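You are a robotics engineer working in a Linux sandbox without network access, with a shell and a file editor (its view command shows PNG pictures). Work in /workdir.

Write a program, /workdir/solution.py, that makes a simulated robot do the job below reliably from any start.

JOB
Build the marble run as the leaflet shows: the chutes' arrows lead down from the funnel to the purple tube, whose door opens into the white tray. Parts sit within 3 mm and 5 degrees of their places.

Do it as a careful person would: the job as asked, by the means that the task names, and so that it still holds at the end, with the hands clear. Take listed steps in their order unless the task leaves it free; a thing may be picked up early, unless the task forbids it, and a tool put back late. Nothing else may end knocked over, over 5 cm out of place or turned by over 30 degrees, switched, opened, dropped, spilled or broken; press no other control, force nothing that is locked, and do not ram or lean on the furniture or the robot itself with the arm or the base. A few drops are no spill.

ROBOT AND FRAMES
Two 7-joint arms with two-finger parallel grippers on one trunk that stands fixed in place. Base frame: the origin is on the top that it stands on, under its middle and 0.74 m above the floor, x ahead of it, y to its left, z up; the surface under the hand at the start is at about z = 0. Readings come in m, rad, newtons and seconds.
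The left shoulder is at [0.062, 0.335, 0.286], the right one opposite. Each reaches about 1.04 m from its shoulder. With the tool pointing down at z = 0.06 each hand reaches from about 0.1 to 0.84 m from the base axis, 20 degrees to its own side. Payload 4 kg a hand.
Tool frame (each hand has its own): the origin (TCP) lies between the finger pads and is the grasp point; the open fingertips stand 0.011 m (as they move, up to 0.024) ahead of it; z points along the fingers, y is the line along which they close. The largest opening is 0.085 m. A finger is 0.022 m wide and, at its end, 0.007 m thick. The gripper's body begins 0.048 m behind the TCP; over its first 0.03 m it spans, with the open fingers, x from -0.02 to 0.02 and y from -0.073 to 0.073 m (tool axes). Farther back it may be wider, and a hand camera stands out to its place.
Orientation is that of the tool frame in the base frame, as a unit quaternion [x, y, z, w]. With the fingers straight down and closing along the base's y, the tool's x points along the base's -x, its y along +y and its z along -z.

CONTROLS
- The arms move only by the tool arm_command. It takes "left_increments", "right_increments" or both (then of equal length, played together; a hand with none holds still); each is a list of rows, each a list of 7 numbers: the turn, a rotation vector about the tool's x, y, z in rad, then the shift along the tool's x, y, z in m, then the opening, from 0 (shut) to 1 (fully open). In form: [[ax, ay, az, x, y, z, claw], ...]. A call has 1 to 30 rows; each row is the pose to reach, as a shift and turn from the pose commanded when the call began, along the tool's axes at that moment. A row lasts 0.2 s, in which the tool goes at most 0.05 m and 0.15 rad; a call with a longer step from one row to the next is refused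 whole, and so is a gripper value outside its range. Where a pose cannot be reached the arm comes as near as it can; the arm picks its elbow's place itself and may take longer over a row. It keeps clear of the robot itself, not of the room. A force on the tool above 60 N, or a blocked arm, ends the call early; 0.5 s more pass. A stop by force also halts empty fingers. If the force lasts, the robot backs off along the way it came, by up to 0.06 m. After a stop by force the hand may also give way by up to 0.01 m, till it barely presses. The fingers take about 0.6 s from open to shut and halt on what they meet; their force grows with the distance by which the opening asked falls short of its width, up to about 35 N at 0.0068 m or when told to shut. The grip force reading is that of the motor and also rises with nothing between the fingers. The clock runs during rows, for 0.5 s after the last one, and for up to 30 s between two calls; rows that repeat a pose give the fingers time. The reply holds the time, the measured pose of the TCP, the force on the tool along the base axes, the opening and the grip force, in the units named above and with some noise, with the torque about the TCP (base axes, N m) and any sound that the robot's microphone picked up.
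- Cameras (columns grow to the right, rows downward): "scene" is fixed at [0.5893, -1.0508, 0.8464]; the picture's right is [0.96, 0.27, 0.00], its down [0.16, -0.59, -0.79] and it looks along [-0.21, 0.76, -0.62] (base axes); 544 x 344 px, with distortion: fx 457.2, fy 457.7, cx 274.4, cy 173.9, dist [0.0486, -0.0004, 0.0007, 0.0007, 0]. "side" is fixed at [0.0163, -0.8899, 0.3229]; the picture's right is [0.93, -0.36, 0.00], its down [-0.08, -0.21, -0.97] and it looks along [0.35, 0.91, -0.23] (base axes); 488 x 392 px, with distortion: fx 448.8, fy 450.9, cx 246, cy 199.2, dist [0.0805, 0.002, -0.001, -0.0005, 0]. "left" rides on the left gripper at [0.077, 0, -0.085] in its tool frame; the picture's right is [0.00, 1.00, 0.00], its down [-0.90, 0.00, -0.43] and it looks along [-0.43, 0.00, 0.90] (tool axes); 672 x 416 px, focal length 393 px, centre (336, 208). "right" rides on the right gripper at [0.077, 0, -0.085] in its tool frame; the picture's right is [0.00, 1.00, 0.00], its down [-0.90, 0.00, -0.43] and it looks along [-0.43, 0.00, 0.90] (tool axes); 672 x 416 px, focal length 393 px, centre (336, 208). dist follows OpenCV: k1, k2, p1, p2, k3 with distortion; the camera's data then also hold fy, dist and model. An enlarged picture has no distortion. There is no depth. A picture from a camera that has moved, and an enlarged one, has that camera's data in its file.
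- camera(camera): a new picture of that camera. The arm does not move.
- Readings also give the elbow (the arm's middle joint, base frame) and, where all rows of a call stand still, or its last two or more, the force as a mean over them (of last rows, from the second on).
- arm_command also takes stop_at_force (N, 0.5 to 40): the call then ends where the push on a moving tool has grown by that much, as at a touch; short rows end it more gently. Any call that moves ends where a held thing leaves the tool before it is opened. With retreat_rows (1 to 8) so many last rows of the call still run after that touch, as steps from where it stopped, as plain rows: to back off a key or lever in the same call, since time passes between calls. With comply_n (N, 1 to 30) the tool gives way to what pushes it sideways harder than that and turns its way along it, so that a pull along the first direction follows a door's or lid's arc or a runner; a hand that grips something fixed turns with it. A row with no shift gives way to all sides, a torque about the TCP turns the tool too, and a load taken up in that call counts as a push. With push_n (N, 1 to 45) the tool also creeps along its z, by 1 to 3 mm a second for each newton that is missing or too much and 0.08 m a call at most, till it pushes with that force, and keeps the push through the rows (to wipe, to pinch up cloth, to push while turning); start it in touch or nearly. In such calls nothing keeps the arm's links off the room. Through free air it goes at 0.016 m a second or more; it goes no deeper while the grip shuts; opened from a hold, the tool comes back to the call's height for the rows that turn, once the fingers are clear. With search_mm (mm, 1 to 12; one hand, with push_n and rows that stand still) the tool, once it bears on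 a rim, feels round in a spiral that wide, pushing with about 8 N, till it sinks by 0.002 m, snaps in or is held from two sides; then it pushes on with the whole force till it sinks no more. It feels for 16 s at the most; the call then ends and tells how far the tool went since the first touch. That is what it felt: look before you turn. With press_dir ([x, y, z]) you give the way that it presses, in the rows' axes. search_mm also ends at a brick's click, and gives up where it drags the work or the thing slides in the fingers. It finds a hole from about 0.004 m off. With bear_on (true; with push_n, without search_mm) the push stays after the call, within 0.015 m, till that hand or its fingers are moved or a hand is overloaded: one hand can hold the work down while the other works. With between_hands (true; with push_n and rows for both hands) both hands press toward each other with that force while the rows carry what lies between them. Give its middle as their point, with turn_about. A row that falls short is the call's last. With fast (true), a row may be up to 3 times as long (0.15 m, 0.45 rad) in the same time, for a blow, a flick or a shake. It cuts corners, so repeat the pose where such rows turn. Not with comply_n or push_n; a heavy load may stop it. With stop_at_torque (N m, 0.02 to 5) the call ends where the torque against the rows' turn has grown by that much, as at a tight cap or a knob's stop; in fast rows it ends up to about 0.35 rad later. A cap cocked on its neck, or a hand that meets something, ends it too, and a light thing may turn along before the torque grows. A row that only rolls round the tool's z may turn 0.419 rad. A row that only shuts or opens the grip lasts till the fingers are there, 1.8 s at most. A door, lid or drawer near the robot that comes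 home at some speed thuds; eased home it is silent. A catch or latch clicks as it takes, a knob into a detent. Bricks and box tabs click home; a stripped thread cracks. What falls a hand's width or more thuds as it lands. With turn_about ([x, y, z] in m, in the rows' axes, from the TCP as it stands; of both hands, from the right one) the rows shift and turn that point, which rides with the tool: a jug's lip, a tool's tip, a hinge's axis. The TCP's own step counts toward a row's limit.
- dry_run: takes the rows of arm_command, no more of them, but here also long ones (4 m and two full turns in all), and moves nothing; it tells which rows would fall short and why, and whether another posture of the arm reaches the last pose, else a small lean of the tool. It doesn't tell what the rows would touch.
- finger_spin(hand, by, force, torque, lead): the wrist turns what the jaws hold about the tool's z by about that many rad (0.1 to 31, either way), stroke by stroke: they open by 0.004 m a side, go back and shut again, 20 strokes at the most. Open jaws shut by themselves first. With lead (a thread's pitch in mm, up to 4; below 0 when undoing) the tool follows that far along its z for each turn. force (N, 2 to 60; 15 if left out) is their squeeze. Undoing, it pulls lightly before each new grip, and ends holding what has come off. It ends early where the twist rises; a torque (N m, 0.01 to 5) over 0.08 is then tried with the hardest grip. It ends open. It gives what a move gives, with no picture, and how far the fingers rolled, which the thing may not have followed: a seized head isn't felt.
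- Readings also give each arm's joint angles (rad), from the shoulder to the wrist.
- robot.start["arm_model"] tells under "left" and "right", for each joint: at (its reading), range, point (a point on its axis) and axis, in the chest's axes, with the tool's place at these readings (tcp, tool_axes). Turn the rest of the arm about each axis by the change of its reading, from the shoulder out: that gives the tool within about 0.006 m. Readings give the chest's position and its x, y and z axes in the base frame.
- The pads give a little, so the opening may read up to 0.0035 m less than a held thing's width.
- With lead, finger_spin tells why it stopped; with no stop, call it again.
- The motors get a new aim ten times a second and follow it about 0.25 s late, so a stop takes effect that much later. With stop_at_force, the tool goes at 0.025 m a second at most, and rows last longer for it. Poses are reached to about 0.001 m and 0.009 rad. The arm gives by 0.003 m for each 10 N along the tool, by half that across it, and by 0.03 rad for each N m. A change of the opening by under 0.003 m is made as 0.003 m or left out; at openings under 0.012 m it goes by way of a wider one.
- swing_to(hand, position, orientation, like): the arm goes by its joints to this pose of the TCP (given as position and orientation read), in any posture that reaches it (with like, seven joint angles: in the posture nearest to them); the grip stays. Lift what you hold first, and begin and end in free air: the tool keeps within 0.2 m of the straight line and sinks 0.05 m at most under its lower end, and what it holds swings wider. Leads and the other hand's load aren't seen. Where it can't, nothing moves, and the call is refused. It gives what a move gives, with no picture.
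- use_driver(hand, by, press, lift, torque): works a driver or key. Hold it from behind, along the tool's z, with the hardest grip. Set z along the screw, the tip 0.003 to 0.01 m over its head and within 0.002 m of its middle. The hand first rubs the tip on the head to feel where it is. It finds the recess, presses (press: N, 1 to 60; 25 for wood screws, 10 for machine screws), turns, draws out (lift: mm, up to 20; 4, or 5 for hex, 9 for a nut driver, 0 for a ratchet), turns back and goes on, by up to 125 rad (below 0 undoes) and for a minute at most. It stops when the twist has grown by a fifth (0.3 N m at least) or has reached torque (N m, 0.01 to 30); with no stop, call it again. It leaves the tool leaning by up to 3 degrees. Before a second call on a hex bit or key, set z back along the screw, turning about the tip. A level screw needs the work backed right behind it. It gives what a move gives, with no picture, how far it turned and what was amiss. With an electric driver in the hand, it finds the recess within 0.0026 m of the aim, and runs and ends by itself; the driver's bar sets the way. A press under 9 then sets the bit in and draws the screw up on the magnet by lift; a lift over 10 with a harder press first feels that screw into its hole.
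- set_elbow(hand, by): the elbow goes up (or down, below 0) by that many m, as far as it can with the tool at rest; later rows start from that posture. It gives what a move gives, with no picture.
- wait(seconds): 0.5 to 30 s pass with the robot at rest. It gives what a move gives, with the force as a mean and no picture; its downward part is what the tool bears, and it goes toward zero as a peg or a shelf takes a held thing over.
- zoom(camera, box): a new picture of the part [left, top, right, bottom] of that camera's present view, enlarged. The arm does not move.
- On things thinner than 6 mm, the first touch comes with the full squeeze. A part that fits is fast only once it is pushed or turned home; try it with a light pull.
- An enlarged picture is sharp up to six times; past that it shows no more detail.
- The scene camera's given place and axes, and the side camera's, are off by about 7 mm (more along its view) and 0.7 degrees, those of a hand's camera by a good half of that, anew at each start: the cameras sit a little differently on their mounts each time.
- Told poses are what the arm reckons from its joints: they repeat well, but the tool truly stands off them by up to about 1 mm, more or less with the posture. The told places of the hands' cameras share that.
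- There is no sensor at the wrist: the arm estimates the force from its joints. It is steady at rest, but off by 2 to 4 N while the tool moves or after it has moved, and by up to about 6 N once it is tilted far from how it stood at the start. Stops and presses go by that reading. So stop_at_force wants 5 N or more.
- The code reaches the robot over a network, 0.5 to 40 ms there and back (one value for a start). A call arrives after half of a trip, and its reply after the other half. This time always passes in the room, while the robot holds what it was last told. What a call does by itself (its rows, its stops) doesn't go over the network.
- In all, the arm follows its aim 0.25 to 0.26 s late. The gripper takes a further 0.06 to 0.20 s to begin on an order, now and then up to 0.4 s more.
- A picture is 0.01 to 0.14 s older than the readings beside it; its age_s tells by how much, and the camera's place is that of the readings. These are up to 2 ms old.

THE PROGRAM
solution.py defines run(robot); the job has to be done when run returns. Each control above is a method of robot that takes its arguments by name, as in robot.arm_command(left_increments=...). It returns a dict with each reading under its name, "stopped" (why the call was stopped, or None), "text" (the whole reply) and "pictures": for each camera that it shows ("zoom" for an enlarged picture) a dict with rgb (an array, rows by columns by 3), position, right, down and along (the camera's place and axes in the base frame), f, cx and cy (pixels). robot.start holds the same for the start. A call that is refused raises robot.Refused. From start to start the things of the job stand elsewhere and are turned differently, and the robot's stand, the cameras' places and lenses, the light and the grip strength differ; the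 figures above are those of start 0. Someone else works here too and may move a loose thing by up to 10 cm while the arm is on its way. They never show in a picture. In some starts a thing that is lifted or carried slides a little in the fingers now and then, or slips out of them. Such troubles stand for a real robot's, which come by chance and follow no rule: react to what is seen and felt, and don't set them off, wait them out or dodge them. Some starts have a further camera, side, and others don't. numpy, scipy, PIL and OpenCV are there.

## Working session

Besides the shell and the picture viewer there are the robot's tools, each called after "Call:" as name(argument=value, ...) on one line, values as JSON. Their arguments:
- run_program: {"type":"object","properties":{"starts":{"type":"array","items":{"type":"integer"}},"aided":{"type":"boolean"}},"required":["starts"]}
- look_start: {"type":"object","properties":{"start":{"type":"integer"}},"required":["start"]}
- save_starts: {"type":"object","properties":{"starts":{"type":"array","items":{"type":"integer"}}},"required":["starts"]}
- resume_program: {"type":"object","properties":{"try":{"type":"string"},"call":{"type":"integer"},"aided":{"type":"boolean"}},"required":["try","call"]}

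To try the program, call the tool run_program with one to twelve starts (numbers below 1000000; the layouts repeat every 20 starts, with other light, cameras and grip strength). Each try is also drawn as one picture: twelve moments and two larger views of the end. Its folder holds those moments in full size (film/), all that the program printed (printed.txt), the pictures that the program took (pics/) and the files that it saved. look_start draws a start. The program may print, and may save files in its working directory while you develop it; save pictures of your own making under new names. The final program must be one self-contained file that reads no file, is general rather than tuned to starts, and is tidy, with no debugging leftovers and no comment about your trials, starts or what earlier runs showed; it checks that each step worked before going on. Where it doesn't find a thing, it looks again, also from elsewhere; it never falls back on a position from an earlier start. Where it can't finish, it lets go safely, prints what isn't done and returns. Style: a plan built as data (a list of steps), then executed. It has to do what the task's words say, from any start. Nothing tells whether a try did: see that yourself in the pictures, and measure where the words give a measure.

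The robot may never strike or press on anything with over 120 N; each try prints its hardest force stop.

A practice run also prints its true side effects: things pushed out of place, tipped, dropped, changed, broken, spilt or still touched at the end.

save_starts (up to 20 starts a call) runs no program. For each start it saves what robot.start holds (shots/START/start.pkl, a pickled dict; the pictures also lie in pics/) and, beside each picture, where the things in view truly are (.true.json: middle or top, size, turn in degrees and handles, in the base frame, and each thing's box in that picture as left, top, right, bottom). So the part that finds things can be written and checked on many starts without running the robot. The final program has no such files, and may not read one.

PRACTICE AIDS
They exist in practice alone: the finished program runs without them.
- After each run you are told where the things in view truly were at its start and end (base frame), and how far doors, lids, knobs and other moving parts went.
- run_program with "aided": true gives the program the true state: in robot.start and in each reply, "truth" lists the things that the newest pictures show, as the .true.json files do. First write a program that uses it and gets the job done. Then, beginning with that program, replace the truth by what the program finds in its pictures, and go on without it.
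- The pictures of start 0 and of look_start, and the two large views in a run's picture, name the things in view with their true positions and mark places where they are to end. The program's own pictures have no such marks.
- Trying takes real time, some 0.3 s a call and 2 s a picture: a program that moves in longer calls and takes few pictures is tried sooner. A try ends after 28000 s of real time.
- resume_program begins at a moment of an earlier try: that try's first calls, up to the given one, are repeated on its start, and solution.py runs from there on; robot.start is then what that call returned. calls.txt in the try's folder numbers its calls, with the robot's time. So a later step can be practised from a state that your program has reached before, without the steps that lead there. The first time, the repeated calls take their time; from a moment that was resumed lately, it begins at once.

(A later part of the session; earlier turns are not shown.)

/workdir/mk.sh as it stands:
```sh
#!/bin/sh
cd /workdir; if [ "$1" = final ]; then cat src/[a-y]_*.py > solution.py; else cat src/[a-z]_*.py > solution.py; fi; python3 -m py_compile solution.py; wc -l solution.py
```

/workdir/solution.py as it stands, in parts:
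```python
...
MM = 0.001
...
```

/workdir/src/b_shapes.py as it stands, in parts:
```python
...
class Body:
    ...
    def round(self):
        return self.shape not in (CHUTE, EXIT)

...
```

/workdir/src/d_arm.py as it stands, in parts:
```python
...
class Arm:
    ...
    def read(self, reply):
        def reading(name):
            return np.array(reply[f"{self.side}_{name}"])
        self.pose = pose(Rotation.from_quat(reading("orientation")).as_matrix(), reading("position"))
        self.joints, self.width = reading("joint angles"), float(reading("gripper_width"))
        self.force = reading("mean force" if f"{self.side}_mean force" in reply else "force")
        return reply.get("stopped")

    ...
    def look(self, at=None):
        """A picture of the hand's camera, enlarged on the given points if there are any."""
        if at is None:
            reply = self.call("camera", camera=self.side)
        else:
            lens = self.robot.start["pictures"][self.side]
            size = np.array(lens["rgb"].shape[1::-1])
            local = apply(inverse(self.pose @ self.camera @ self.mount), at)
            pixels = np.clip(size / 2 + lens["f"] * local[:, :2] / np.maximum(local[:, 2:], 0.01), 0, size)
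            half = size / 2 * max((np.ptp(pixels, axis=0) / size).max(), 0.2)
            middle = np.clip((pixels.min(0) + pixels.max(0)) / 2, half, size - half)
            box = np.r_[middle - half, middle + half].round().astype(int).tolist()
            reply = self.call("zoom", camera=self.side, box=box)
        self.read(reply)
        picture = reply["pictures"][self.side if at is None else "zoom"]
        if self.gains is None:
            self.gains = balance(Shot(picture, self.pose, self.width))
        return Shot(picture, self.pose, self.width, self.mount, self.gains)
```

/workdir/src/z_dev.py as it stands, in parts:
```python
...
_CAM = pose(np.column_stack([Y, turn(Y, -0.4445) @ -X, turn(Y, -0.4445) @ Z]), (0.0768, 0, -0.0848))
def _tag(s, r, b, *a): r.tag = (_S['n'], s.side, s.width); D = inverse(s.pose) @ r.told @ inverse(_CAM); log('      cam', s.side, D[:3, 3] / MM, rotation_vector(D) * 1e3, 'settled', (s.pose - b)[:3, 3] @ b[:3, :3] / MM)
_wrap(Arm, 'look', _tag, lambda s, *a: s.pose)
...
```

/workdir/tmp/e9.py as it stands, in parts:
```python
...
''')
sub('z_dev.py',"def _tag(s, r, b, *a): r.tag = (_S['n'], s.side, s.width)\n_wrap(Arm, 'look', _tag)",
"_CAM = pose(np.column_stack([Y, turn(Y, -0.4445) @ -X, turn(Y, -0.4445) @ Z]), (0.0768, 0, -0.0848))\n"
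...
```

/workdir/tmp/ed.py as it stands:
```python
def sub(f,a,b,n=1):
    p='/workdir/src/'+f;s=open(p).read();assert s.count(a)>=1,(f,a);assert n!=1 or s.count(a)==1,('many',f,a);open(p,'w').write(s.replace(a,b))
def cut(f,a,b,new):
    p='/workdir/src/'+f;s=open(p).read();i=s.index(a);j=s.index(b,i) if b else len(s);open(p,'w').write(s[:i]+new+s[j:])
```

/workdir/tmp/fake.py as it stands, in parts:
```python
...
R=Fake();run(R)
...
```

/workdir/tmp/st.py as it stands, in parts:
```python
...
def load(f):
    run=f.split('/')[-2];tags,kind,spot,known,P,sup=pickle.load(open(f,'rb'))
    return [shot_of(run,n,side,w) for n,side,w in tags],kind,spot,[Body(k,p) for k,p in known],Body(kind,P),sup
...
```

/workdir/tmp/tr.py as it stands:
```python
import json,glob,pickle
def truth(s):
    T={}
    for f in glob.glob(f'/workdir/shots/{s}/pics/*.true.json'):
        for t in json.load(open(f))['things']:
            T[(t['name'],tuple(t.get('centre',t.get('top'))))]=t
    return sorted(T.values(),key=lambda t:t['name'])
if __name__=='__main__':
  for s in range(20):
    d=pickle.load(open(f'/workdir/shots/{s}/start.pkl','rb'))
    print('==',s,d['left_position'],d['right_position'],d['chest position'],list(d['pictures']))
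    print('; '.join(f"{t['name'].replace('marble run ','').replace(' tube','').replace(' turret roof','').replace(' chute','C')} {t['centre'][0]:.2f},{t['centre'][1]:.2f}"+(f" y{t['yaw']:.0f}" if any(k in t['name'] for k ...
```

```bash
cd /workdir; ps aux | grep -E "fake|fks" | grep -v grep | head; for s in 5 0; do echo "## $s"; cut -c1-250 tmp/o$s.txt | tail -n 15; tail -n 3 tmp/fk$s/log.txt; done
```

```text
## 5
   fell purple tube [152.6 171.4  22. ] lean 180 on base [ -20. -134.   22.]
Trying again, as the left arm stopped on its way: the held thing left the tool.
Trying again, as the purple tube does not stand on the table.
   HIT {'table'} t 138
   fell yellow tube [292.1  94.4  32. ] lean 90 on base [52.  8. 32.]
Trying again, as a part does not sit as it should.
   fell blue chute [422.1 130.1  32. ] lean 90 on base [ 12. 137.  32.]
Trying again, as the left arm stopped on its way: the held thing left the tool.
The marble run is built.
END [('blu', 0, 70, 112), ('gre', -27, 23, 76), ('ora', 27, 23, 148), ('pin', 55, 70, 181), ('pin', 0, -25, 217), ('pur', 0, -25, 40), ('red', -27, 23, 184), ('tea', -55, 70, 217), ('yel', 0, -25, 112), ('yel', -55, 70, 148), ('yel', -55, 70, 40), ('
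[614 697]   CHECK [-0.02  0.01  0.1 ]
[614 697]   SITS teal funnel True
[618 701] END real 274 cpu 272 pics 199
## 0
   fell yellow tube [366.   23.3  36. ] lean 0 on base [-37.   8.  36.]
Trying again, as the left arm stopped on its way: the held thing left the tool.
Trying again, as a part does not sit as it should.
   fell blue chute [533.3 -99.5  36. ] lean 180 on base [109. 165.  36.]
Trying again, as a part does not sit as it should.
Trying again, as the blue chute is not plain to see where it lay.
   fell yellow tube [ 419.2 -361.5   22. ] lean 0 on base [366.  39.  22.]
Trying again, as the right arm stopped on its way: the held thing left the tool.
   fell orange chute [422.7  53.3  36. ] lean 180 on base [-49.  61.  36.]
Trying again, as a part does not sit as it should.
   fell red chute [ 102.5 -207.3   22. ] lean 180 on base [ 197. -271.   22.]
Trying again, as the left arm stopped on its way: the held thing left the tool.
The marble run is built.
END [('blu', 0, 70, 112), ('gre', -28, 23, 76), ('ora', 28, 23, 148), ('pin', 0, -25, 217), ('pin', 55, 70, 181), ('pur', 0, -25, 40), ('red', -28, 23, 184), ('tea', -55, 70, 217), ('yel', 0, -25, 112), ('yel', -55, 70, 40), ('yel', 55, 70, 40), ('ye
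[980 1139]   CHECK [0.01 0.07 0.18]
[980 1139]   SITS teal funnel True
[984 1144] END real 632 cpu 627 pics 321
```

Call:
run_program(starts=[22,1001,1023,1024,1027,1028])

```text
start 22: the program crashed; ended at 19 s after 6 calls; force stops 0; side effects: none; picture: runs/024_start22/film.png
truly, at the start (base frame, m): marble run base middle [0.374, -0.129, 0.015], turned -88.0 degrees; purple exit tube middle [0.443, -0.328, 0.022], turned -3.0 degrees; yellow tube middle [0.222, -0.289, 0.022], turned -27.0 degrees; yellow tube middle [0.201, -0.09, 0.022], turned 87.0 degrees; yellow tube middle [0.55, -0.354, 0.022], turned 57.0 degrees; yellow tube middle [0.145, -0.179, 0.022], turned -44.0 degrees; yellow tube middle [0.41, -0.411, 0.022], turned 44.0 degrees; green chute middle [0.403, 0.131, 0.022], turned -90.0 degrees; blue chute middle [0.133, 0.149, 0.022], turned -10.0 degrees; orange chute middle [0.507, 0.08, 0.022], turned 97.0 degrees; red chute middle [0.171, -0.019, 0.022], turned 10.0 degrees; teal funnel middle [0.329, -0.442, 0.019], turned 10.0 degrees; pink turret roof middle [0.502, -0.258, 0.019], turned 123.0 degrees; pink turret roof middle [0.339, -0.304, 0.019], turned -159.0 degrees; marble run leaflet middle [0.676, -0.056, 0.133], turned -90.0 degrees; jupiter ball middle [0.421, -0.575, 0.052], turned -170.0 degrees
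truly, at the end (base frame, m): marble run base middle [0.374, -0.129, 0.015], turned -88.0 degrees; purple exit tube middle [0.443, -0.328, 0.022], turned -3.0 degrees; yellow tube middle [0.222, -0.289, 0.022], turned -27.0 degrees; yellow tube middle [0.201, -0.09, 0.022], turned 87.0 degrees; yellow tube middle [0.55, -0.354, 0.022], turned 57.0 degrees; yellow tube middle [0.145, -0.179, 0.022], turned -44.0 degrees; yellow tube middle [0.41, -0.411, 0.022], turned 44.0 degrees; green chute middle [0.403, 0.131, 0.022], turned -90.0 degrees; blue chute middle [0.133, 0.149, 0.022], turned -10.0 degrees; orange chute middle [0.507, 0.08, 0.022], turned 97.0 degrees; red chute middle [0.171, -0.019, 0.022], turned 10.0 degrees; teal funnel middle [0.329, -0.442, 0.019], turned 10.0 degrees; pink turret roof middle [0.502, -0.258, 0.019], turned 123.0 degrees; pink turret roof middle [0.339, -0.304, 0.019], turned -159.0 degrees; blue marble middle [0.608, -0.38, 0.017], turned 90.0 degrees
Traceback (most recent call last):
  File "solution.py", line 2024, in run
    try: _run(_Robot(robot))
         ~~~~^^^^^^^^^^^^^^^
  File "solution.py", line 1927, in run
    builder.prepare()
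    ~~~~~~~~~~~~~~~^^
  File "solution.py", line 1893, in prepare
    return self.get_bearings()
           ~~~~~~~~~~~~~~~~~^^
  File "solution.py", line 1947, in new
    try: r = old(self, *a, **k)
             ~~~^^^^^^^^^^^^^^^
  File "solution.py", line 1238, in get_bearings
    views = list(self.pictures(SURVEY))
  File "solution.py", line 1155, in pictures
    yield arm, arm.look()
               ~~~~~~~~^^
  File "solution.py", line 1947, in new
    try: r = old(self, *a, **k)
             ~~~^^^^^^^^^^^^^^^
  File "solution.py", line 728, in look
    self.read(reply)
    ~~~~~~~~~^^^^^^^
  File "solution.py", line 625, in read
    self.pose = pose(Rotation.from_quat(reading("orientation")).as_matrix(), reading("position"))
                                        ~~~~~~~^^^^^^^^^^^^^^^
  File "solution.py", line 624, in reading
    return np.array(reply[f"{self.side}_{name}"])
                    ~~~~~^^^^^^^^^^^^^^^^^^^^^^^
KeyError: 'left_orientation'

start 1001: the program crashed; ended at 20 s after 6 calls; force stops 0; side effects: none; picture: runs/024_start1001/film.png
truly, at the start (base frame, m): marble run base middle [0.387, -0.061, 0.015], turned -85.0 degrees; purple exit tube middle [0.264, -0.388, 0.022], turned 153.0 degrees; yellow tube middle [0.202, -0.241, 0.022], turned -6.0 degrees; yellow tube middle [0.374, -0.346, 0.022], turned -41.0 degrees; yellow tube middle [0.293, -0.289, 0.022], turned 161.0 degrees; yellow tube middle [0.335, -0.192, 0.022], turned -75.0 degrees; yellow tube middle [0.437, -0.271, 0.022], turned 157.0 degrees; green chute middle [0.192, -0.019, 0.022], turned 82.0 degrees; blue chute middle [0.152, 0.147, 0.022], turned -103.0 degrees; orange chute middle [0.442, 0.199, 0.022], turned 71.0 degrees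; red chute middle [0.306, 0.186, 0.022], turned 60.0 degrees; teal funnel middle [0.144, -0.157, 0.019], turned -21.0 degrees; pink turret roof middle [0.516, -0.445, 0.019], turned -163.0 degrees; pink turret roof middle [0.416, -0.205, 0.019], turned -114.0 degrees; jupiter ball middle [0.421, -0.525, 0.052], turned -170.0 degrees; venus ball middle [0.423, -0.587, 0.038], turned 110.0 degrees
truly, at the end (base frame, m): marble run base middle [0.387, -0.061, 0.015], turned -85.0 degrees; purple exit tube middle [0.264, -0.388, 0.022], turned 153.0 degrees; yellow tube middle [0.202, -0.241, 0.022], turned -6.0 degrees; yellow tube middle [0.374, -0.346, 0.022], turned -41.0 degrees; yellow tube middle [0.293, -0.289, 0.022], turned 161.0 degrees; yellow tube middle [0.335, -0.192, 0.022], turned -75.0 degrees; yellow tube middle [0.437, -0.271, 0.022], turned 157.0 degrees; green chute middle [0.192, -0.019, 0.022], turned 82.0 degrees; blue chute middle [0.152, 0.147, 0.022], turned -103.0 degrees; orange chute middle [0.442, 0.199, 0.022], turned 71.0 degrees; red chute middle [0.306, 0.186, 0.022], turned 60.0 degrees; teal funnel middle [0.144, -0.157, 0.019], turned -21.0 degrees; pink turret roof middle [0.516, -0.445, 0.019], turned -163.0 degrees; pink turret roof middle [0.416, -0.205, 0.019], turned -114.0 degrees; jupiter ball middle [0.421, -0.525, 0.052], turned -170.0 degrees; blue marble middle [0.608, -0.33, 0.017], turned 90.0 degrees
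Traceback (most recent call last):
  File "solution.py", line 2024, in run
    try: _run(_Robot(robot))
         ~~~~^^^^^^^^^^^^^^^
  File "solution.py", line 1927, in run
    builder.prepare()
    ~~~~~~~~~~~~~~~^^
  File "solution.py", line 1893, in prepare
    return self.get_bearings()
           ~~~~~~~~~~~~~~~~~^^
  File "solution.py", line 1947, in new
    try: r = old(self, *a, **k)
             ~~~^^^^^^^^^^^^^^^
  File "solution.py", line 1238, in get_bearings
    views = list(self.pictures(SURVEY))
  File "solution.py", line 1155, in pictures
    yield arm, arm.look()
               ~~~~~~~~^^
  File "solution.py", line 1947, in new
    try: r = old(self, *a, **k)
             ~~~^^^^^^^^^^^^^^^
  File "solution.py", line 728, in look
    self.read(reply)
    ~~~~~~~~~^^^^^^^
  File "solution.py", line 625, in read
    self.pose = pose(Rotation.from_quat(reading("orientation")).as_matrix(), reading("position"))
                                        ~~~~~~~^^^^^^^^^^^^^^^
  File "solution.py", line 624, in reading
    return np.array(reply[f"{self.side}_{name}"])
                    ~~~~~^^^^^^^^^^^^^^^^^^^^^^^
KeyError: 'left_orientation'

start 1023: the program crashed; ended at 22 s after 6 calls; force stops 0; side effects: none; picture: runs/024_start1023/film.png
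truly, at the start (base frame, m): marble run base middle [0.403, 0.073, 0.015], turned -85.0 degrees; purple exit tube middle [0.414, -0.21, 0.022], turned 9.0 degrees; yellow tube middle [0.53, -0.104, 0.022], turned 79.0 degrees; yellow tube middle [0.252, -0.185, 0.022], turned -93.0 degrees; yellow tube middle [0.393, -0.271, 0.022], turned -94.0 degrees; yellow tube middle [0.311, -0.188, 0.022], turned -13.0 degrees; yellow tube middle [0.304, -0.104, 0.022], turned -158.0 degrees; green chute middle [0.402, 0.35, 0.022], turned 80.0 degrees; blue chute middle [0.182, 0.104, 0.022], turned -86.0 degrees; orange chute middle [0.498, 0.301, 0.022], turned 102.0 degrees; red chute middle [0.201, 0.286, 0.022], turned -96.0 degrees; teal funnel middle [0.126, -0.219, 0.019], turned -4.0 degrees; pink turret roof middle [0.383, -0.114, 0.019], turned 88.0 degrees; pink turret roof middle [0.542, -0.274, 0.019], turned -95.0 degrees; marble run leaflet middle [0.674, 0.12, 0.133], turned -87.0 degrees; jupiter ball middle [0.421, -0.375, 0.052], turned -170.0 degrees
truly, at the end (base frame, m): marble run base middle [0.403, 0.073, 0.015], turned -85.0 degrees; purple exit tube middle [0.414, -0.21, 0.022], turned 9.0 degrees; yellow tube middle [0.53, -0.104, 0.022], turned 79.0 degrees; yellow tube middle [0.252, -0.185, 0.022], turned -93.0 degrees; yellow tube middle [0.393, -0.271, 0.022], turned -94.0 degrees; yellow tube middle [0.311, -0.188, 0.022], turned -13.0 degrees; yellow tube middle [0.304, -0.104, 0.022], turned -158.0 degrees; green chute middle [0.402, 0.35, 0.022], turned 80.0 degrees; blue chute middle [0.182, 0.104, 0.022], turned -86.0 degrees; orange chute middle [0.498, 0.301, 0.022], turned 102.0 degrees; red chute middle [0.201, 0.286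, 0.022], turned -96.0 degrees; teal funnel middle [0.126, -0.219, 0.019], turned -4.0 degrees; pink turret roof middle [0.383, -0.114, 0.019], turned 88.0 degrees; pink turret roof middle [0.542, -0.274, 0.019], turned -95.0 degrees; jupiter ball middle [0.421, -0.375, 0.052], turned -170.0 degrees; uranus ball middle [0.273, -0.373, 0.043], turned 150.0 degrees
Traceback (most recent call last):
  File "solution.py", line 2024, in run
    try: _run(_Robot(robot))
         ~~~~^^^^^^^^^^^^^^^
  File "solution.py", line 1927, in run
    builder.prepare()
    ~~~~~~~~~~~~~~~^^
  File "solution.py", line 1893, in prepare
    return self.get_bearings()
           ~~~~~~~~~~~~~~~~~^^
  File "solution.py", line 1947, in new
    try: r = old(self, *a, **k)
             ~~~^^^^^^^^^^^^^^^
  File "solution.py", line 1238, in get_bearings
    views = list(self.pictures(SURVEY))
  File "solution.py", line 1155, in pictures
    yield arm, arm.look()
               ~~~~~~~~^^
  File "solution.py", line 1947, in new
    try: r = old(self, *a, **k)
             ~~~^^^^^^^^^^^^^^^
  File "solution.py", line 728, in look
    self.read(reply)
    ~~~~~~~~~^^^^^^^
  File "solution.py", line 625, in read
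    self.pose = pose(Rotation.from_quat(reading("orientation")).as_matrix(), reading("position"))
                                        ~~~~~~~^^^^^^^^^^^^^^^
  File "solution.py", line 624, in reading
    return np.array(reply[f"{self.side}_{name}"])
                    ~~~~~^^^^^^^^^^^^^^^^^^^^^^^
KeyError: 'left_orientation'

start 1024: the program crashed; ended at 19 s after 6 calls; force stops 0; side effects: none; picture: runs/024_start1024/film.png
truly, at the start (base frame, m): marble run base middle [0.258, -0.02, 0.015], turned -90.0 degrees; purple exit tube middle [0.112, 0.018, 0.022], turned 175.0 degrees; yellow tube middle [0.11, 0.088, 0.022], turned 145.0 degrees; yellow tube middle [0.175, -0.251, 0.022], turned -89.0 degrees; yellow tube middle [0.236, -0.364, 0.022], turned -10.0 degrees; yellow tube middle [0.089, -0.055, 0.022], turned 143.0 degrees; yellow tube middle [0.242, -0.211, 0.022], turned 119.0 degrees; green chute middle [0.294, 0.215, 0.022], turned -94.0 degrees; blue chute middle [0.049, 0.159, 0.022], turned -177.0 degrees; orange chute middle [0.389, 0.226, 0.022], turned -82.0 degrees; red chute middle [0.216, 0.198, 0.022], turned 84.0 degrees; teal funnel middle [0.391, -0.384, 0.019], turned -40.0 degrees; pink turret roof middle [0.069, -0.164, 0.019], turned 40.0 degrees; pink turret roof middle [0.402, 0.062, 0.019], turned -79.0 degrees; marble run leaflet middle [0.554, -0.004, 0.133], turned -85.0 degrees; jupiter ball middle [0.321, -0.475, 0.052], turned -170.0 degrees
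truly, at the end (base frame, m): marble run base middle [0.258, -0.02, 0.015], turned -90.0 degrees; purple exit tube middle [0.112, 0.018, 0.022], turned 175.0 degrees; yellow tube middle [0.11, 0.088, 0.022], turned 145.0 degrees; yellow tube middle [0.175, -0.251, 0.022], turned -89.0 degrees; yellow tube middle [0.236, -0.364, 0.022], turned -10.0 degrees; yellow tube middle [0.089, -0.055, 0.022], turned 143.0 degrees; yellow tube middle [0.242, -0.211, 0.022], turned 119.0 degrees; green chute middle [0.294, 0.215, 0.022], turned -94.0 degrees; blue chute middle [0.049, 0.159, 0.022], turned -177.0 degrees; orange chute middle [0.389, 0.226, 0.022], turned -82.0 degrees; red chute middle [0.216, 0.198, 0.022], turned 84.0 degrees; teal funnel middle [0.391, -0.384, 0.019], turned -40.0 degrees; pink turret roof middle [0.069, -0.164, 0.019], turned 40.0 degrees; pink turret roof middle [0.402, 0.062, 0.019], turned -79.0 degrees; blue marble middle [0.508, -0.28, 0.017], turned 90.0 degrees; green marble middle [0.508, -0.31, 0.017], turned 90.0 degrees
Traceback (most recent call last):
  File "solution.py", line 2024, in run
    try: _run(_Robot(robot))
         ~~~~^^^^^^^^^^^^^^^
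  File "solution.py", line 1927, in run
    builder.prepare()
    ~~~~~~~~~~~~~~~^^
  File "solution.py", line 1893, in prepare
    return self.get_bearings()
           ~~~~~~~~~~~~~~~~~^^
  File "solution.py", line 1947, in new
    try: r = old(self, *a, **k)
             ~~~^^^^^^^^^^^^^^^
  File "solution.py", line 1238, in get_bearings
    views = list(self.pictures(SURVEY))
  File "solution.py", line 1155, in pictures
    yield arm, arm.look()
               ~~~~~~~~^^
  File "solution.py", line 1947, in new
    try: r = old(self, *a, **k)
             ~~~^^^^^^^^^^^^^^^
  File "solution.py", line 728, in look
    self.read(reply)
    ~~~~~~~~~^^^^^^^
  File "solution.py", line 625, in read
    self.pose = pose(Rotation.from_quat(reading("orientation")).as_matrix(), reading("position"))
                                        ~~~~~~~^^^^^^^^^^^^^^^
  File "solution.py", line 624, in reading
    return np.array(reply[f"{self.side}_{name}"])
                    ~~~~~^^^^^^^^^^^^^^^^^^^^^^^
KeyError: 'left_orientation'

start 1027: the program crashed; ended at 19 s after 6 calls; force stops 0; side effects: none; picture: runs/024_start1027/film.png
truly, at the start (base frame, m): marble run base middle [0.387, -0.016, 0.015], turned -90.0 degrees; purple exit tube middle [0.278, -0.235, 0.022], turned 92.0 degrees; yellow tube middle [0.166, -0.222, 0.022], turned 168.0 degrees; yellow tube middle [0.489, -0.394, 0.022], turned 75.0 degrees; yellow tube middle [0.194, -0.047, 0.022], turned 160.0 degrees; yellow tube middle [0.2, -0.376, 0.022], turned 109.0 degrees; yellow tube middle [0.291, -0.152, 0.022], turned -145.0 degrees; green chute middle [0.139, 0.125, 0.022], turned 97.0 degrees; blue chute middle [0.215, 0.208, 0.022], turned -94.0 degrees; orange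 chute middle [0.405, 0.186, 0.022], turned 105.0 degrees; red chute middle [0.312, 0.229, 0.022], turned 108.0 degrees; teal funnel middle [0.347, -0.269, 0.019], turned 4.0 degrees; pink turret roof middle [0.379, -0.409, 0.019], turned 168.0 degrees; pink turret roof middle [0.465, -0.27, 0.019], turned -66.0 degrees; jupiter ball middle [0.421, -0.475, 0.052], turned -170.0 degrees; venus ball middle [0.423, -0.537, 0.038], turned 110.0 degrees
truly, at the end (base frame, m): marble run base middle [0.387, -0.016, 0.015], turned -90.0 degrees; purple exit tube middle [0.278, -0.235, 0.022], turned 92.0 degrees; yellow tube middle [0.166, -0.222, 0.022], turned 168.0 degrees; yellow tube middle [0.489, -0.394, 0.022], turned 75.0 degrees; yellow tube middle [0.194, -0.047, 0.022], turned 160.0 degrees; yellow tube middle [0.2, -0.376, 0.022], turned 109.0 degrees; yellow tube middle [0.291, -0.152, 0.022], turned -145.0 degrees; green chute middle [0.139, 0.125, 0.022], turned 97.0 degrees; blue chute middle [0.215, 0.208, 0.022], turned -94.0 degrees; orange chute middle [0.405, 0.186, 0.022], turned 105.0 degrees; red chute middle [0.312, 0.229, 0.022], turned 108.0 degrees; teal funnel middle [0.347, -0.269, 0.019], turned 4.0 degrees; pink turret roof middle [0.379, -0.409, 0.019], turned 168.0 degrees; pink turret roof middle [0.465, -0.27, 0.019], turned -66.0 degrees; jupiter ball middle [0.421, -0.475, 0.052], turned -170.0 degrees; marble run leaflet middle [0.643, 0.087, 0.133], turned -97.0 degrees
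Traceback (most recent call last):
  File "solution.py", line 2024, in run
    try: _run(_Robot(robot))
         ~~~~^^^^^^^^^^^^^^^
  File "solution.py", line 1927, in run
    builder.prepare()
    ~~~~~~~~~~~~~~~^^
  File "solution.py", line 1893, in prepare
    return self.get_bearings()
           ~~~~~~~~~~~~~~~~~^^
  File "solution.py", line 1947, in new
    try: r = old(self, *a, **k)
             ~~~^^^^^^^^^^^^^^^
  File "solution.py", line 1238, in get_bearings
    views = list(self.pictures(SURVEY))
  File "solution.py", line 1155, in pictures
    yield arm, arm.look()
               ~~~~~~~~^^
  File "solution.py", line 1947, in new
    try: r = old(self, *a, **k)
             ~~~^^^^^^^^^^^^^^^
  File "solution.py", line 728, in look
    self.read(reply)
    ~~~~~~~~~^^^^^^^
  File "solution.py", line 625, in read
    self.pose = pose(Rotation.from_quat(reading("orientation")).as_matrix(), reading("position"))
                                        ~~~~~~~^^^^^^^^^^^^^^^
  File "solution.py", line 624, in reading
    return np.array(reply[f"{self.side}_{name}"])
                    ~~~~~^^^^^^^^^^^^^^^^^^^^^^^
KeyError: 'left_orientation'

start 1028: the program crashed; ended at 22 s after 6 calls; force stops 0; side effects: none; picture: runs/024_start1028/film.png
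truly, at the start (base frame, m): marble run base middle [0.313, 0.025, 0.015], turned 178.0 degrees; purple exit tube middle [0.299, -0.177, 0.022], turned -73.0 degrees; yellow tube middle [0.225, -0.24, 0.022], turned 125.0 degrees; yellow tube middle [0.089, -0.006, 0.022], turned -107.0 degrees; yellow tube middle [0.391, -0.163, 0.022], turned 109.0 degrees; yellow tube middle [0.133, -0.106, 0.022], turned 76.0 degrees; yellow tube middle [0.448, -0.076, 0.022], turned -153.0 degrees; green chute middle [0.408, 0.346, 0.022], turned -82.0 degrees; blue chute middle [0.21, 0.299, 0.022], turned -139.0 degrees; orange chute middle [0.479, 0.139, 0.022], turned -93.0 degrees; red chute middle [0.34, 0.308, 0.022], turned 92.0 degrees; teal funnel middle [0.493, -0.284, 0.019], turned 27.0 degrees; pink turret roof middle [0.522, -0.02, 0.019], turned -25.0 degrees; pink turret roof middle [0.133, -0.236, 0.019], turned -1.0 degrees; jupiter ball middle [0.421, -0.375, 0.052], turned -170.0 degrees; marble run leaflet middle [0.663, 0.09, 0.133], turned -91.0 degrees
truly, at the end (base frame, m): marble run base middle [0.313, 0.025, 0.015], turned 178.0 degrees; purple exit tube middle [0.299, -0.177, 0.022], turned -73.0 degrees; yellow tube middle [0.225, -0.24, 0.022], turned 125.0 degrees; yellow tube middle [0.089, -0.006, 0.022], turned -107.0 degrees; yellow tube middle [0.391, -0.163, 0.022], turned 109.0 degrees; yellow tube middle [0.133, -0.106, 0.022], turned 76.0 degrees; yellow tube middle [0.448, -0.076, 0.022], turned -153.0 degrees; green chute middle [0.408, 0.346, 0.022], turned -82.0 degrees; blue chute middle [0.21, 0.299, 0.022], turned -139.0 degrees; orange chute middle [0.479, 0.139, 0.022], turned -93.0 degrees; red chute middle [0.34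, 0.308, 0.022], turned 92.0 degrees; teal funnel middle [0.493, -0.284, 0.019], turned 27.0 degrees; pink turret roof middle [0.522, -0.02, 0.019], turned -25.0 degrees; pink turret roof middle [0.133, -0.236, 0.019], turned -1.0 degrees; jupiter ball middle [0.421, -0.375, 0.052], turned -170.0 degrees; uranus ball middle [0.273, -0.373, 0.043], turned 150.0 degrees
Traceback (most recent call last):
  File "solution.py", line 2024, in run
    try: _run(_Robot(robot))
         ~~~~^^^^^^^^^^^^^^^
  File "solution.py", line 1927, in run
    builder.prepare()
    ~~~~~~~~~~~~~~~^^
  File "solution.py", line 1893, in prepare
    return self.get_bearings()
           ~~~~~~~~~~~~~~~~~^^
  File "solution.py", line 1947, in new
    try: r = old(self, *a, **k)
             ~~~^^^^^^^^^^^^^^^
  File "solution.py", line 1238, in get_bearings
    views = list(self.pictures(SURVEY))
  File "solution.py", line 1155, in pictures
    yield arm, arm.look()
               ~~~~~~~~^^
  File "solution.py", line 1947, in new
    try: r = old(self, *a, **k)
             ~~~^^^^^^^^^^^^^^^
  File "solution.py", line 728, in look
    self.read(reply)
    ~~~~~~~~~^^^^^^^
  File "solution.py", line 625, in read
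    self.pose = pose(Rotation.from_quat(reading("orientation")).as_matrix(), reading("position"))
                                        ~~~~~~~^^^^^^^^^^^^^^^
  File "solution.py", line 624, in reading
    return np.array(reply[f"{self.side}_{name}"])
                    ~~~~~^^^^^^^^^^^^^^^^^^^^^^^
KeyError: 'left_orientation'
```

```bash
cd /workdir && grep -n "CAMERA" tmp/src_021/*.py | head -20; grep -n "def camera\|def zoom\|def reply\|def pic" -A8 tmp/fake.py | head -80; cat runs/024_start22/calls.txt | head; python3 - <<'E'
import pickle,numpy as np
from scipy.spatial.transform import Rotation as R
np.set_printoptions(precision=2,suppress=True,linewidth=200)
for s in list(range(0,100,7))+[22]:
    d=pickle.load(open(f'shots/{s}/start.pkl','rb'))
    o=[]
    for side in('left','right'):
        p=d['pictures'][side]; T=R.from_quat(d[side+'_orientation']).as_matrix()
        o+=[T.T@(np.array(p['position'])-d[side+'_position'])*1e3, T.T@np.array(p['along'])*1e3, round(p['f'])]
    print(s,*o)
E
```

```text
tmp/src_021/c_vision.py:3:CAMERA = pose(np.column_stack([Y, turn(Y, -0.4445) @ -X, turn(Y, -0.4445) @ Z]), (0.0768, 0, -0.0848))
tmp/src_021/c_vision.py:70:        self.tool = self.told @ inverse(CAMERA)
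tmp/src_021/d_arm.py:148:            local = apply(inverse(self.pose @ CAMERA @ self.mount), at)
50:    def reply(s,**k):
51-        o=dict(pictures={},text='',stopped=None,clock=s.t)
52-        for h,p in s.pose.items(): o.update({h+'_position':p[:3,3].copy(),h+'_orientation':Rotation.from_matrix(p[:3,:3]).as_quat(),h+'_joint angles':s.arm[h].posture(p),h+'_gripper_width':s.w[h],h+'_force':[0,0,0]})
53-        return {**o,**k}
54-    def settle(s,b):
55-        rest=[o for o in s.things if o is not b];loc=inverse(s.base.pose)@b.pose;ends=apply(loc,b.shape.axes);near=[BASE.axes[length((BASE.axes-e)[:,:2]).argmin()] for e in ends]
56-        if b.lean<.2 and length((ends-near)[:,:2]).max()<.003:
57-            p=apply(s.base.pose,near[0]);z=max([.018]+[o.pose[2,3]+.036 for o in rest if o.form!='base' and length((apply(o.pose,o.shape.axes)-p)[:,:2]).min()<.004])
58-            if b.pose[2,3]-z<.012 or s.dice.random()<.4:
--
110:    def camera(s,camera): p=s.render(camera);cv2.imwrite('last.png',p['rgb'][...,::-1]);return s.reply(pictures={camera:p})
111:    def zoom(s,camera,box): p=s.render(camera,box);cv2.imwrite('lastz.png',p['rgb'][...,::-1]);return s.reply(pictures={'zoom':p})
112-if '_INJ' in globals(): _INJ['p']=float(OPT.get('p',0));_INJ['dice']=np.random.default_rng(int(OPT.get('seed',S)))
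113-R=Fake();run(R)
114-print('END',[(b.kind[:3],*(apply(inverse(R.base.pose),b.middle)/MM).round().astype(int).tolist()) for b in R.things if b is not R.base])
1 1.4 s arm_command
2 2.5 s arm_command
3 10.8 s swing_to
4 18.2 s swing_to
5 19.2 s arm_command
6 19.2 s camera
0 [ 76.5    0.15 -84.9 ] [-430.2    -0.76  902.8 ] 393 [ 77.23  -0.15 -84.65] [-429.29   -1.06  903.16] 393
7 [ 76.4    0.08 -84.6 ] [-431.6    -0.06  902.  ] 393 [ 77.    -0.32 -84.6 ] [-431.1    -0.06  902.3 ] 393
14 [ 76.5  -0.1 -84.9] [-430.7    2.   902.5] 393 [ 77.13  -0.2  -84.75] [-430.4     1.3   902.66] 393
21 [ 76.5    0.55 -84.9 ] [-430.5     0.04  902.6 ] 393 [ 77.3   -0.15 -84.8 ] [-430.6    -1.06  902.5 ] 393
28 [ 76.4  -0.2 -85.1] [-430.     0.5  902.9] 393 [ 77.   -0.5 -84.6] [-430.1    0.4  902.8] 393
35 [ 76.3   0.1 -85. ] [-429.8    0.9  902.9] 393 [ 77.3    0.05 -84.7 ] [-430.1    -0.16  902.8 ] 393
42 [ 76.13   0.33 -85.25] [-430.6    -0.3   902.57] 393 [ 77.2   -0.05 -84.4 ] [-431.1    -0.76  902.3 ] 393
49 [ 76.4    0.15 -85.  ] [-429.9    -1.56  902.9 ] 393 [ 77.03  -0.15 -84.55] [-428.49   -1.16  903.56] 393
56 [ 76.1    0.35 -84.9 ] [-431.1    -1.66  902.3 ] 393 [ 77.33  -0.2  -84.85] [-430.      0.1   902.86] 393
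63 [ 76.1   0.2 -85. ] [-430.8    0.2  902.5] 393 [ 77.1   -0.23 -84.7 ] [-431.4   -0.5  902.1] 393
70 [ 76.4    0.17 -85.1 ] [-429.7    -0.21  903.  ] 393 [ 77.23   0.   -84.95] [-428.59    0.8   903.46] 393
77 [ 76.47   0.11 -84.85] [-430.51    0.18  902.64] 393 [ 77.27   0.01 -84.55] [-430.61    0.27  902.64] 393
84 [ 76.2    0.45 -85.1 ] [-431.2     0.14  902.3 ] 393 [ 77.13  -0.25 -84.95] [-430.6     0.44  902.56] 393
91 [ 76.5    0.11 -84.7 ] [-430.1    -0.72  902.8 ] 393 [ 77.   -0.2 -84.7] [-429.8   -0.5  902.9] 393
98 [ 76.53   0.22 -85.15] [-430.6    -0.74  902.56] 393 [ 77.1  -0.1 -85. ] [-430.8   -0.6  902.5] 393
22 [ 73.7    0.45 -79.9 ] [-430.     -0.06  902.9 ] 393 [ 77.33  -0.15 -84.55] [-430.2    -0.56  902.76] 393
```

```bash
cd /workdir/tmp && cat > e10.py <<'E'
from ed import *
sub('d_arm.py','''        self.read(reply)
        picture =''','''        picture =''')
sub('z_dev.py',''', 'settled', (s.pose - b)[:3, 3] @ b[:3, :3] / MM)''',')')
E
python3 e10.py && sed -i 's/return s.reply(pictures={camera:p})/return dict(pictures={camera:p},text="",stopped=None)/; s/return s.reply(pictures={.zoom.:p})/return dict(pictures={"zoom":p},text="",stopped=None)/' fake.py && cd .. && ./mk.sh && grep -n "_tag" solution.py
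```

```text
2024 solution.py
1985:def _tag(s, r, b, *a): r.tag = (_S['n'], s.side, s.width); D = inverse(s.pose) @ r.told @ inverse(_CAM); log('      cam', s.side, D[:3, 3] / MM, rotation_vector(D) * 1e3)
1986:_wrap(Arm, 'look', _tag, lambda s, *a: s.pose)
```

Call:
run_program(starts=[22,1001])

```text
start 22: the program ran to its end; ended at 660 s after 395 calls; force stops 0; side effects: none; picture: runs/025_start22/film.png
truly, at the start (base frame, m): marble run base middle [0.374, -0.129, 0.015], turned -88.0 degrees; purple exit tube middle [0.443, -0.328, 0.022], turned -3.0 degrees; yellow tube middle [0.222, -0.289, 0.022], turned -27.0 degrees; yellow tube middle [0.201, -0.09, 0.022], turned 87.0 degrees; yellow tube middle [0.55, -0.354, 0.022], turned 57.0 degrees; yellow tube middle [0.145, -0.179, 0.022], turned -44.0 degrees; yellow tube middle [0.41, -0.411, 0.022], turned 44.0 degrees; green chute middle [0.403, 0.131, 0.022], turned -90.0 degrees; blue chute middle [0.133, 0.149, 0.022], turned -10.0 degrees; orange chute middle [0.507, 0.08, 0.022], turned 97.0 degrees; red chute middle [0.171, -0.019, 0.022], turned 10.0 degrees; teal funnel middle [0.329, -0.442, 0.019], turned 10.0 degrees; pink turret roof middle [0.502, -0.258, 0.019], turned 123.0 degrees; pink turret roof middle [0.339, -0.304, 0.019], turned -159.0 degrees; marble run leaflet middle [0.676, -0.056, 0.133], turned -90.0 degrees; jupiter ball middle [0.421, -0.575, 0.052], turned -170.0 degrees
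truly, at the end (base frame, m): marble run base middle [0.374, -0.129, 0.015], turned -88.0 degrees; purple exit tube middle [0.349, -0.13, 0.04], turned -177.0 degrees; yellow tube middle [0.446, -0.181, 0.076], turned 35.0 degrees; yellow tube middle [0.442, -0.071, 0.04], turned 118.0 degrees; yellow tube middle [0.349, -0.13, 0.112], turned 90.0 degrees; yellow tube middle [0.446, -0.181, 0.04], turned -58.0 degrees; yellow tube middle [0.442, -0.071, 0.148], turned 92.0 degrees; green chute middle [0.396, -0.101, 0.076], turned -148.0 degrees; blue chute middle [0.445, -0.126, 0.112], turned 92.0 degrees; orange chute middle [0.398, -0.156, 0.148], turned -28.0 degrees; red chute middle [0.396, -0.101, 0.184], turned -147.0 degrees; teal funnel middle [0.442, -0.071, 0.217], turned 72.0 degrees; pink turret roof middle [0.447, -0.181, 0.181], turned 140.0 degrees; pink turret roof middle [0.349, -0.131, 0.217], turned -156.0 degrees; jupiter ball middle [0.421, -0.575, 0.052], turned -170.0 degrees; venus ball middle [0.423, -0.637, 0.038], turned 110.0 degrees
The marble run is built.

start 1001: the program ran to its end; ended at 632 s after 383 calls; force stops 0; side effects: none; picture: runs/025_start1001/film.png
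truly, at the start (base frame, m): marble run base middle [0.387, -0.061, 0.015], turned -85.0 degrees; purple exit tube middle [0.264, -0.388, 0.022], turned 153.0 degrees; yellow tube middle [0.202, -0.241, 0.022], turned -6.0 degrees; yellow tube middle [0.374, -0.346, 0.022], turned -41.0 degrees; yellow tube middle [0.293, -0.289, 0.022], turned 161.0 degrees; yellow tube middle [0.335, -0.192, 0.022], turned -75.0 degrees; yellow tube middle [0.437, -0.271, 0.022], turned 157.0 degrees; green chute middle [0.192, -0.019, 0.022], turned 82.0 degrees; blue chute middle [0.152, 0.147, 0.022], turned -103.0 degrees; orange chute middle [0.442, 0.199, 0.022], turned 71.0 degrees; red chute middle [0.306, 0.186, 0.022], turned 60.0 degrees; teal funnel middle [0.144, -0.157, 0.019], turned -21.0 degrees; pink turret roof middle [0.516, -0.445, 0.019], turned -163.0 degrees; pink turret roof middle [0.416, -0.205, 0.019], turned -114.0 degrees; jupiter ball middle [0.421, -0.525, 0.052], turned -170.0 degrees; venus ball middle [0.423, -0.587, 0.038], turned 110.0 degrees
truly, at the end (base frame, m): marble run base middle [0.387, -0.061, 0.015], turned -85.0 degrees; purple exit tube middle [0.362, -0.063, 0.04], turned -175.0 degrees; yellow tube middle [0.461, -0.111, 0.076], turned -2.0 degrees; yellow tube middle [0.362, -0.064, 0.112], turned 9.0 degrees; yellow tube middle [0.453, -0.001, 0.148], turned -164.0 degrees; yellow tube middle [0.461, -0.11, 0.04], turned -55.0 degrees; yellow tube middle [0.453, -0.001, 0.04], turned -169.0 degrees; green chute middle [0.407, -0.032, 0.076], turned -145.0 degrees; blue chute middle [0.457, -0.056, 0.112], turned 95.0 degrees; orange chute middle [0.412, -0.087, 0.148], turned -25.0 degrees; red chute middle [0.408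, -0.033, 0.184], turned -145.0 degrees; teal funnel middle [0.453, -0.001, 0.217], turned 14.0 degrees; pink turret roof middle [0.363, -0.064, 0.217], turned -112.0 degrees; pink turret roof middle [0.462, -0.111, 0.181], turned -94.0 degrees; jupiter ball middle [0.421, -0.525, 0.052], turned -170.0 degrees; venus ball middle [0.423, -0.587, 0.038], turned 110.0 degrees
The marble run is built.
```

```bash
cd /workdir; for r in 025_start22 025_start1001; do echo "## $r"; grep " cam " runs/$r/log.txt | awk 'NR%4==1' | cut -c1-110; grep -E "INSERT|push|search|TROUBLE|SLID|DOOR|END" runs/$r/log.txt | cut -c1-140; done
```

```text
## 025_start22
[6 19]       cam left [-2.89  0.48  5.09] [ 0.24 -0.35 -1.65]
[15 28]       cam right [ 0.54 -0.23  0.17] [ 0.21 -1.24 -1.63]
[25 40]       cam right [ 0.35 -0.07  0.12] [ 1.24  0.71 -2.22]
[39 66]       cam left [-3.    0.17  5.  ] [ 1.16  0.22 -0.38]
[53 110]       cam right [0.26 0.03 0.02] [ 0.65 -0.28 -1.02]
[66 133]       cam right [ 0.41 -0.12  0.32] [ 1.08  0.28 -1.72]
[86 166]       cam right [ 0.08 -0.12  0.18] [ 0.51 -0.72 -0.37]
[97 187]       cam left [-3.27  0.41  5.21] [-1.77  1.23 -1.46]
[112 225]       cam left [-3.2   0.03  4.91] [-0.49 -0.51 -1.82]
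[120 236]       cam left [-3.18  0.3   4.98] [ 1.04 -1.   -1.03]
[132 254]       cam left [-2.73  0.32  5.15] [-1.16 -0.06 -1.88]
[144 271]       cam left [-3.13 -0.06  5.3 ] [-0.96  0.03 -1.48]
[161 295]       cam left [-2.9   0.24  4.71] [ 0.3  -0.45 -1.92]
[171 307]       cam left [-2.97  0.21  5.18] [ 0.12  0.24 -0.46]
[188 333]       cam left [-2.92  0.09  5.28] [ 1.44  0.05 -1.65]
[200 355]       cam right [ 0.48 -0.31 -0.16] [ 0.03 -0.59 -3.14]
[217 382]       cam right [ 0.48 -0.19  0.11] [-0.12 -2.07 -1.66]
[225 395]       cam right [0.01 0.16 0.1 ] [ 0.45 -0.93 -1.53]
[240 418]       cam right [0.49 0.05 0.24] [-1.17 -0.52 -2.  ]
[251 437]       cam left [-3.07  0.45  5.18] [-1.06  0.85 -1.05]
[270 470]       cam right [0.37 0.1  0.1 ] [-0.84 -0.21 -0.79]
[281 488]       cam right [ 0.19 -0.17  0.05] [ 0.36 -0.76 -2.45]
[293 505]       cam right [ 0.46  0.18 -0.31] [-0.21 -1.59 -0.54]
[308 527]       cam right [0.45 0.17 0.08] [ 0.85 -0.12 -1.41]
[319 544]       cam left [-2.99  0.34  5.  ] [-0.06  1.03  0.53]
[337 575]       cam left [-2.95  0.24  5.14] [-0.15 -0.95 -1.13]
[345 585]       cam left [-2.65  0.2   5.32] [-0.    1.09 -0.84]
[362 612]       cam right [ 0.2  -0.03  0.26] [ 0.46  0.43 -0.21]
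[374 632]       cam right [ 0.44 -0.14 -0.16] [ 0.46  0.74 -0.57]
[386 648]       cam right [ 0.2   0.09 -0.09] [-1.32 -1.01 -2.6 ]
[76 152]   INSERT [ 0.2  -0.34  0.27]
[86 166]   DOOR 0.9
[106 203]     cmd [-0.16 -0.09 -5.06] f [-3.18  1.84  7.26] push 
[108 220]     cmd [-0.02  0.37  0.96] f [-3.2   1.72  8.15] search 
[108 220]   INSERT [-0.28  0.37  0.96]
[131 254]     cmd [ 0.2   0.11 -5.09] f [-3.55  3.61  7.18] push 
[133 257]     cmd [-0.53  0.11  1.09] f [-1.98  1.55  6.42] search  it sank and bears again, or is held from
[133 257]   INSERT [-1.1   0.1   1.09]
[156 290]   INSERT [-0.26 -0.3   0.57]
[166 300]   DOOR 1.5
[183 328]   INSERT [0.15 0.18 0.32]
[211 376]   INSERT [0.14 0.3  0.47]
[234 411]     cmd [ 0.33 -0.52  1.08] f [-0.56 -0.76  6.15] push 
[234 411]   INSERT [ 0.02 -0.59  1.08]
[259 454]   INSERT [-0.13  0.1   0.2 ]
[283 493]   INSERT [0.18 0.36 0.5 ]
[304 522]   INSERT [ 0.79 -0.66  0.16]
[331 568]   INSERT [ 0.07 -0.65  0.41]
[352 597]   INSERT [-0.6   0.1   0.85]
[376 638]   INSERT [-0.12 -0.17 -0.92]
[395 660] END real 914 cpu 54 pics 119
## 025_start1001
[6 20]       cam left [-1.05  0.19  1.06] [-0.08  1.57 -1.03]
[15 28]       cam right [0.39 0.05 0.09] [-0.47  0.14 -0.41]
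[25 40]       cam right [ 0.57 -0.57  0.21] [-0.55  0.1   1.01]
[39 66]       cam left [-1.02  0.08  0.91] [ 1.37 -0.07  0.  ]
[53 116]       cam right [ 0.19 -0.05 -0.03] [-0.06 -0.07 -1.03]
[64 134]       cam right [ 0.5  -0.17  0.11] [-1.34 -0.22  0.43]
[78 157]       cam right [ 0.46 -0.22 -0.12] [ 0.62 -1.66 -1.21]
[89 172]       cam right [ 0.17 -0.31  0.15] [-0.26  0.12 -0.05]
[102 196]       cam left [-1.13 -0.02  0.95] [ 0.71  0.33 -0.59]
[114 213]       cam left [-1.01  0.18  1.13] [ 1.02  0.19 -1.35]
[125 228]       cam left [-1.1   0.2   1.15] [ 0.36 -0.61 -0.43]
[141 253]       cam left [-0.84  0.24  0.86] [-0.15 -0.06  1.02]
[157 278]       cam left [-0.9   0.1   1.13] [ 0.46  0.05 -0.43]
[168 295]       cam left [-1.05 -0.31  0.99] [ 0.   -0.08 -0.96]
[184 327]       cam right [ 0.54 -0.11  0.18] [-0.35 -0.25 -0.68]
[204 360]       cam right [ 0.09  0.08 -0.21] [-0.49  1.08 -1.59]
[212 370]       cam right [ 0.49 -0.21  0.05] [1.59 0.52 0.8 ]
[224 388]       cam right [ 0.41 -0.27  0.  ] [-0.27  0.08  0.23]
[238 412]       cam left [-1.03 -0.04  0.91] [ 1.88 -0.53  0.54]
[254 438]       cam left [-0.98  0.04  0.96] [-1.59  0.58 -0.68]
[262 447]       cam left [-0.76  0.26  1.34] [ 0.87 -1.48  0.49]
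[277 470]       cam left [-0.82  0.11  0.53] [-0.59 -1.43 -1.1 ]
[285 480]       cam left [-1.15  0.3   0.94] [ 1.08  0.05 -0.93]
[301 502]       cam left [-1.    0.32  0.95] [0.56 0.37 0.22]
[312 521]       cam left [-0.95 -0.1   0.68] [-1.08 -1.04  0.6 ]
[330 552]       cam right [ 0.48 -0.42  0.3 ] [-0.02 -0.59 -1.11]
[341 570]       cam right [ 0.4  -0.1   0.02] [-0.31 -1.94  0.32]
[354 592]       cam left [-1.09  0.07  1.09] [-0.92 -0.06  0.12]
[369 617]       cam left [-0.83  0.22  0.99] [-0.77 -0.71  0.1 ]
[377 624]       cam left [-0.87  0.08  0.92] [-0.21 -0.3  -0.3 ]
[66 139]   INSERT [-0.19 -0.38  0.42]
[76 153]   DOOR 1.3
[91 178]   INSERT [-0.73 -0.17  0.73]
[115 215]     cmd [-0.05  0.08 -5.31] f [-0.83  2.81  7.04] push 
[117 219]     cmd [-0.07  0.33  0.56] f [-0.66  2.51  6.32] search  it sank and bears again, or is held from
[117 219]   INSERT [-0.07  0.47  0.56]
[143 258]   INSERT [-0.5   0.17  0.07]
[154 274]   DOOR 0.3
[170 300]   INSERT [0.27 0.2  0.24]
[200 356]   INSERT [-0.47 -0.14 -0.02]
[223 388]     cmd [-0.47 -0.31 -5.01] f [-3.12 -2.83  7.52] push 
[225 392]     cmd [0.46 0.17 1.27] f [-4.09 -2.42  7.56] search : it sank and bears again, or is held fro
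[225 392]   INSERT [0.02 0.09 1.28]
[250 434]   INSERT [ 0.65  0.14 -0.18]
[273 466]     cmd [-0.05  0.15 -2.  ] f [0.19 1.89 5.71] push 
[273 466]   INSERT [-0.01  0.25 -1.99]
[295 496]   INSERT [-0.05 -0.23  0.95]
[320 539]   INSERT [-0.17  0.16  0.02]
[343 575]   INSERT [-0.09  0.76  0.58]
[365 613]   INSERT [ 0.37 -0.27 -0.74]
[383 632] END real 844 cpu 57 pics 118
```

```bash
cd /workdir && ls shots/3 shots/3/pics && python3 - <<'E'
import json,glob,cv2,numpy as np
tiles=[]
for s in range(20):
    best=None
    for k in range(s,100,20):
        for f in glob.glob(f'shots/{k}/**/*.true.json',recursive=True):
            d=json.load(open(f)); things=d if isinstance(d,list) else d.get('things',d.get('truth',[]))
            for t in things:
                if 'leaflet' in t.get('name',''):
                    b=t['box']; a=(b[2]-b[0])*(b[3]-b[1])
                    if best is None or a>best[0]: best=(a,f,b)
    print(s,best)
E
```

```text
shots/3:
pics
start.pkl

shots/3/pics:
000_left.json
000_left.png
000_left.true.json
000_right.json
000_right.png
000_right.true.json
000_scene.json
000_scene.png
000_scene.true.json
000_side.json
000_side.png
000_side.true.json
0 (189354, 'shots/80/pics/000_left.true.json', [0, 114, 627, 416])
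1 (188804, 'shots/21/pics/000_left.true.json', [0, 108, 613, 416])
2 (163748, 'shots/42/pics/000_left.true.json', [0, 148, 611, 416])
3 (114176, 'shots/43/pics/000_left.true.json', [0, 193, 512, 416])
4 (209222, 'shots/64/pics/000_left.true.json', [0, 0, 619, 338])
5 (148400, 'shots/65/pics/000_left.true.json', [0, 136, 530, 416])
6 (96356, 'shots/26/pics/000_left.true.json', [0, 198, 442, 416])
7 (215441, 'shots/67/pics/000_left.true.json', [5, 93, 672, 416])
8 (101835, 'shots/8/pics/000_left.true.json', [0, 197, 465, 416])
9 (190608, 'shots/49/pics/000_left.true.json', [45, 112, 672, 416])
10 (96418, 'shots/50/pics/000_left.true.json', [157, 222, 654, 416])
11 (132392, 'shots/71/pics/000_left.true.json', [0, 148, 494, 416])
12 (221760, 'shots/32/pics/000_left.true.json', [0, 12, 672, 342])
13 (198378, 'shots/33/pics/000_left.true.json', [30, 107, 672, 416])
14 (121025, 'shots/54/pics/000_left.true.json', [0, 181, 515, 416])
15 (118556, 'shots/55/pics/000_left.true.json', [0, 139, 428, 416])
16 (134379, 'shots/36/pics/000_left.true.json', [0, 179, 567, 416])
17 (86750, 'shots/37/pics/000_left.true.json', [0, 166, 347, 416])
18 (123753, 'shots/78/pics/000_left.true.json', [5, 167, 502, 416])
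19 (108926, 'shots/39/pics/000_left.true.json', [0, 202, 509, 416])
```

```bash
cd /workdir && python3 - <<'E'
import cv2,numpy as np
S=[80,21,42,43,64,65,26,67,8,49,50,71,32,33,54,55,36,37,78,39]
t=[]
for s in S:
    im=cv2.resize(cv2.imread(f'shots/{s}/pics/000_left.png'),(420,260),interpolation=cv2.INTER_AREA)
    cv2.putText(im,str(s%20),(5,22),0,.8,(0,0,255),2); t.append(im)
print(cv2.imwrite('tmp/a.png',np.vstack([np.hstack(t[i:i+4]) for i in range(0,20,4)])))
E
```

```text
True
```

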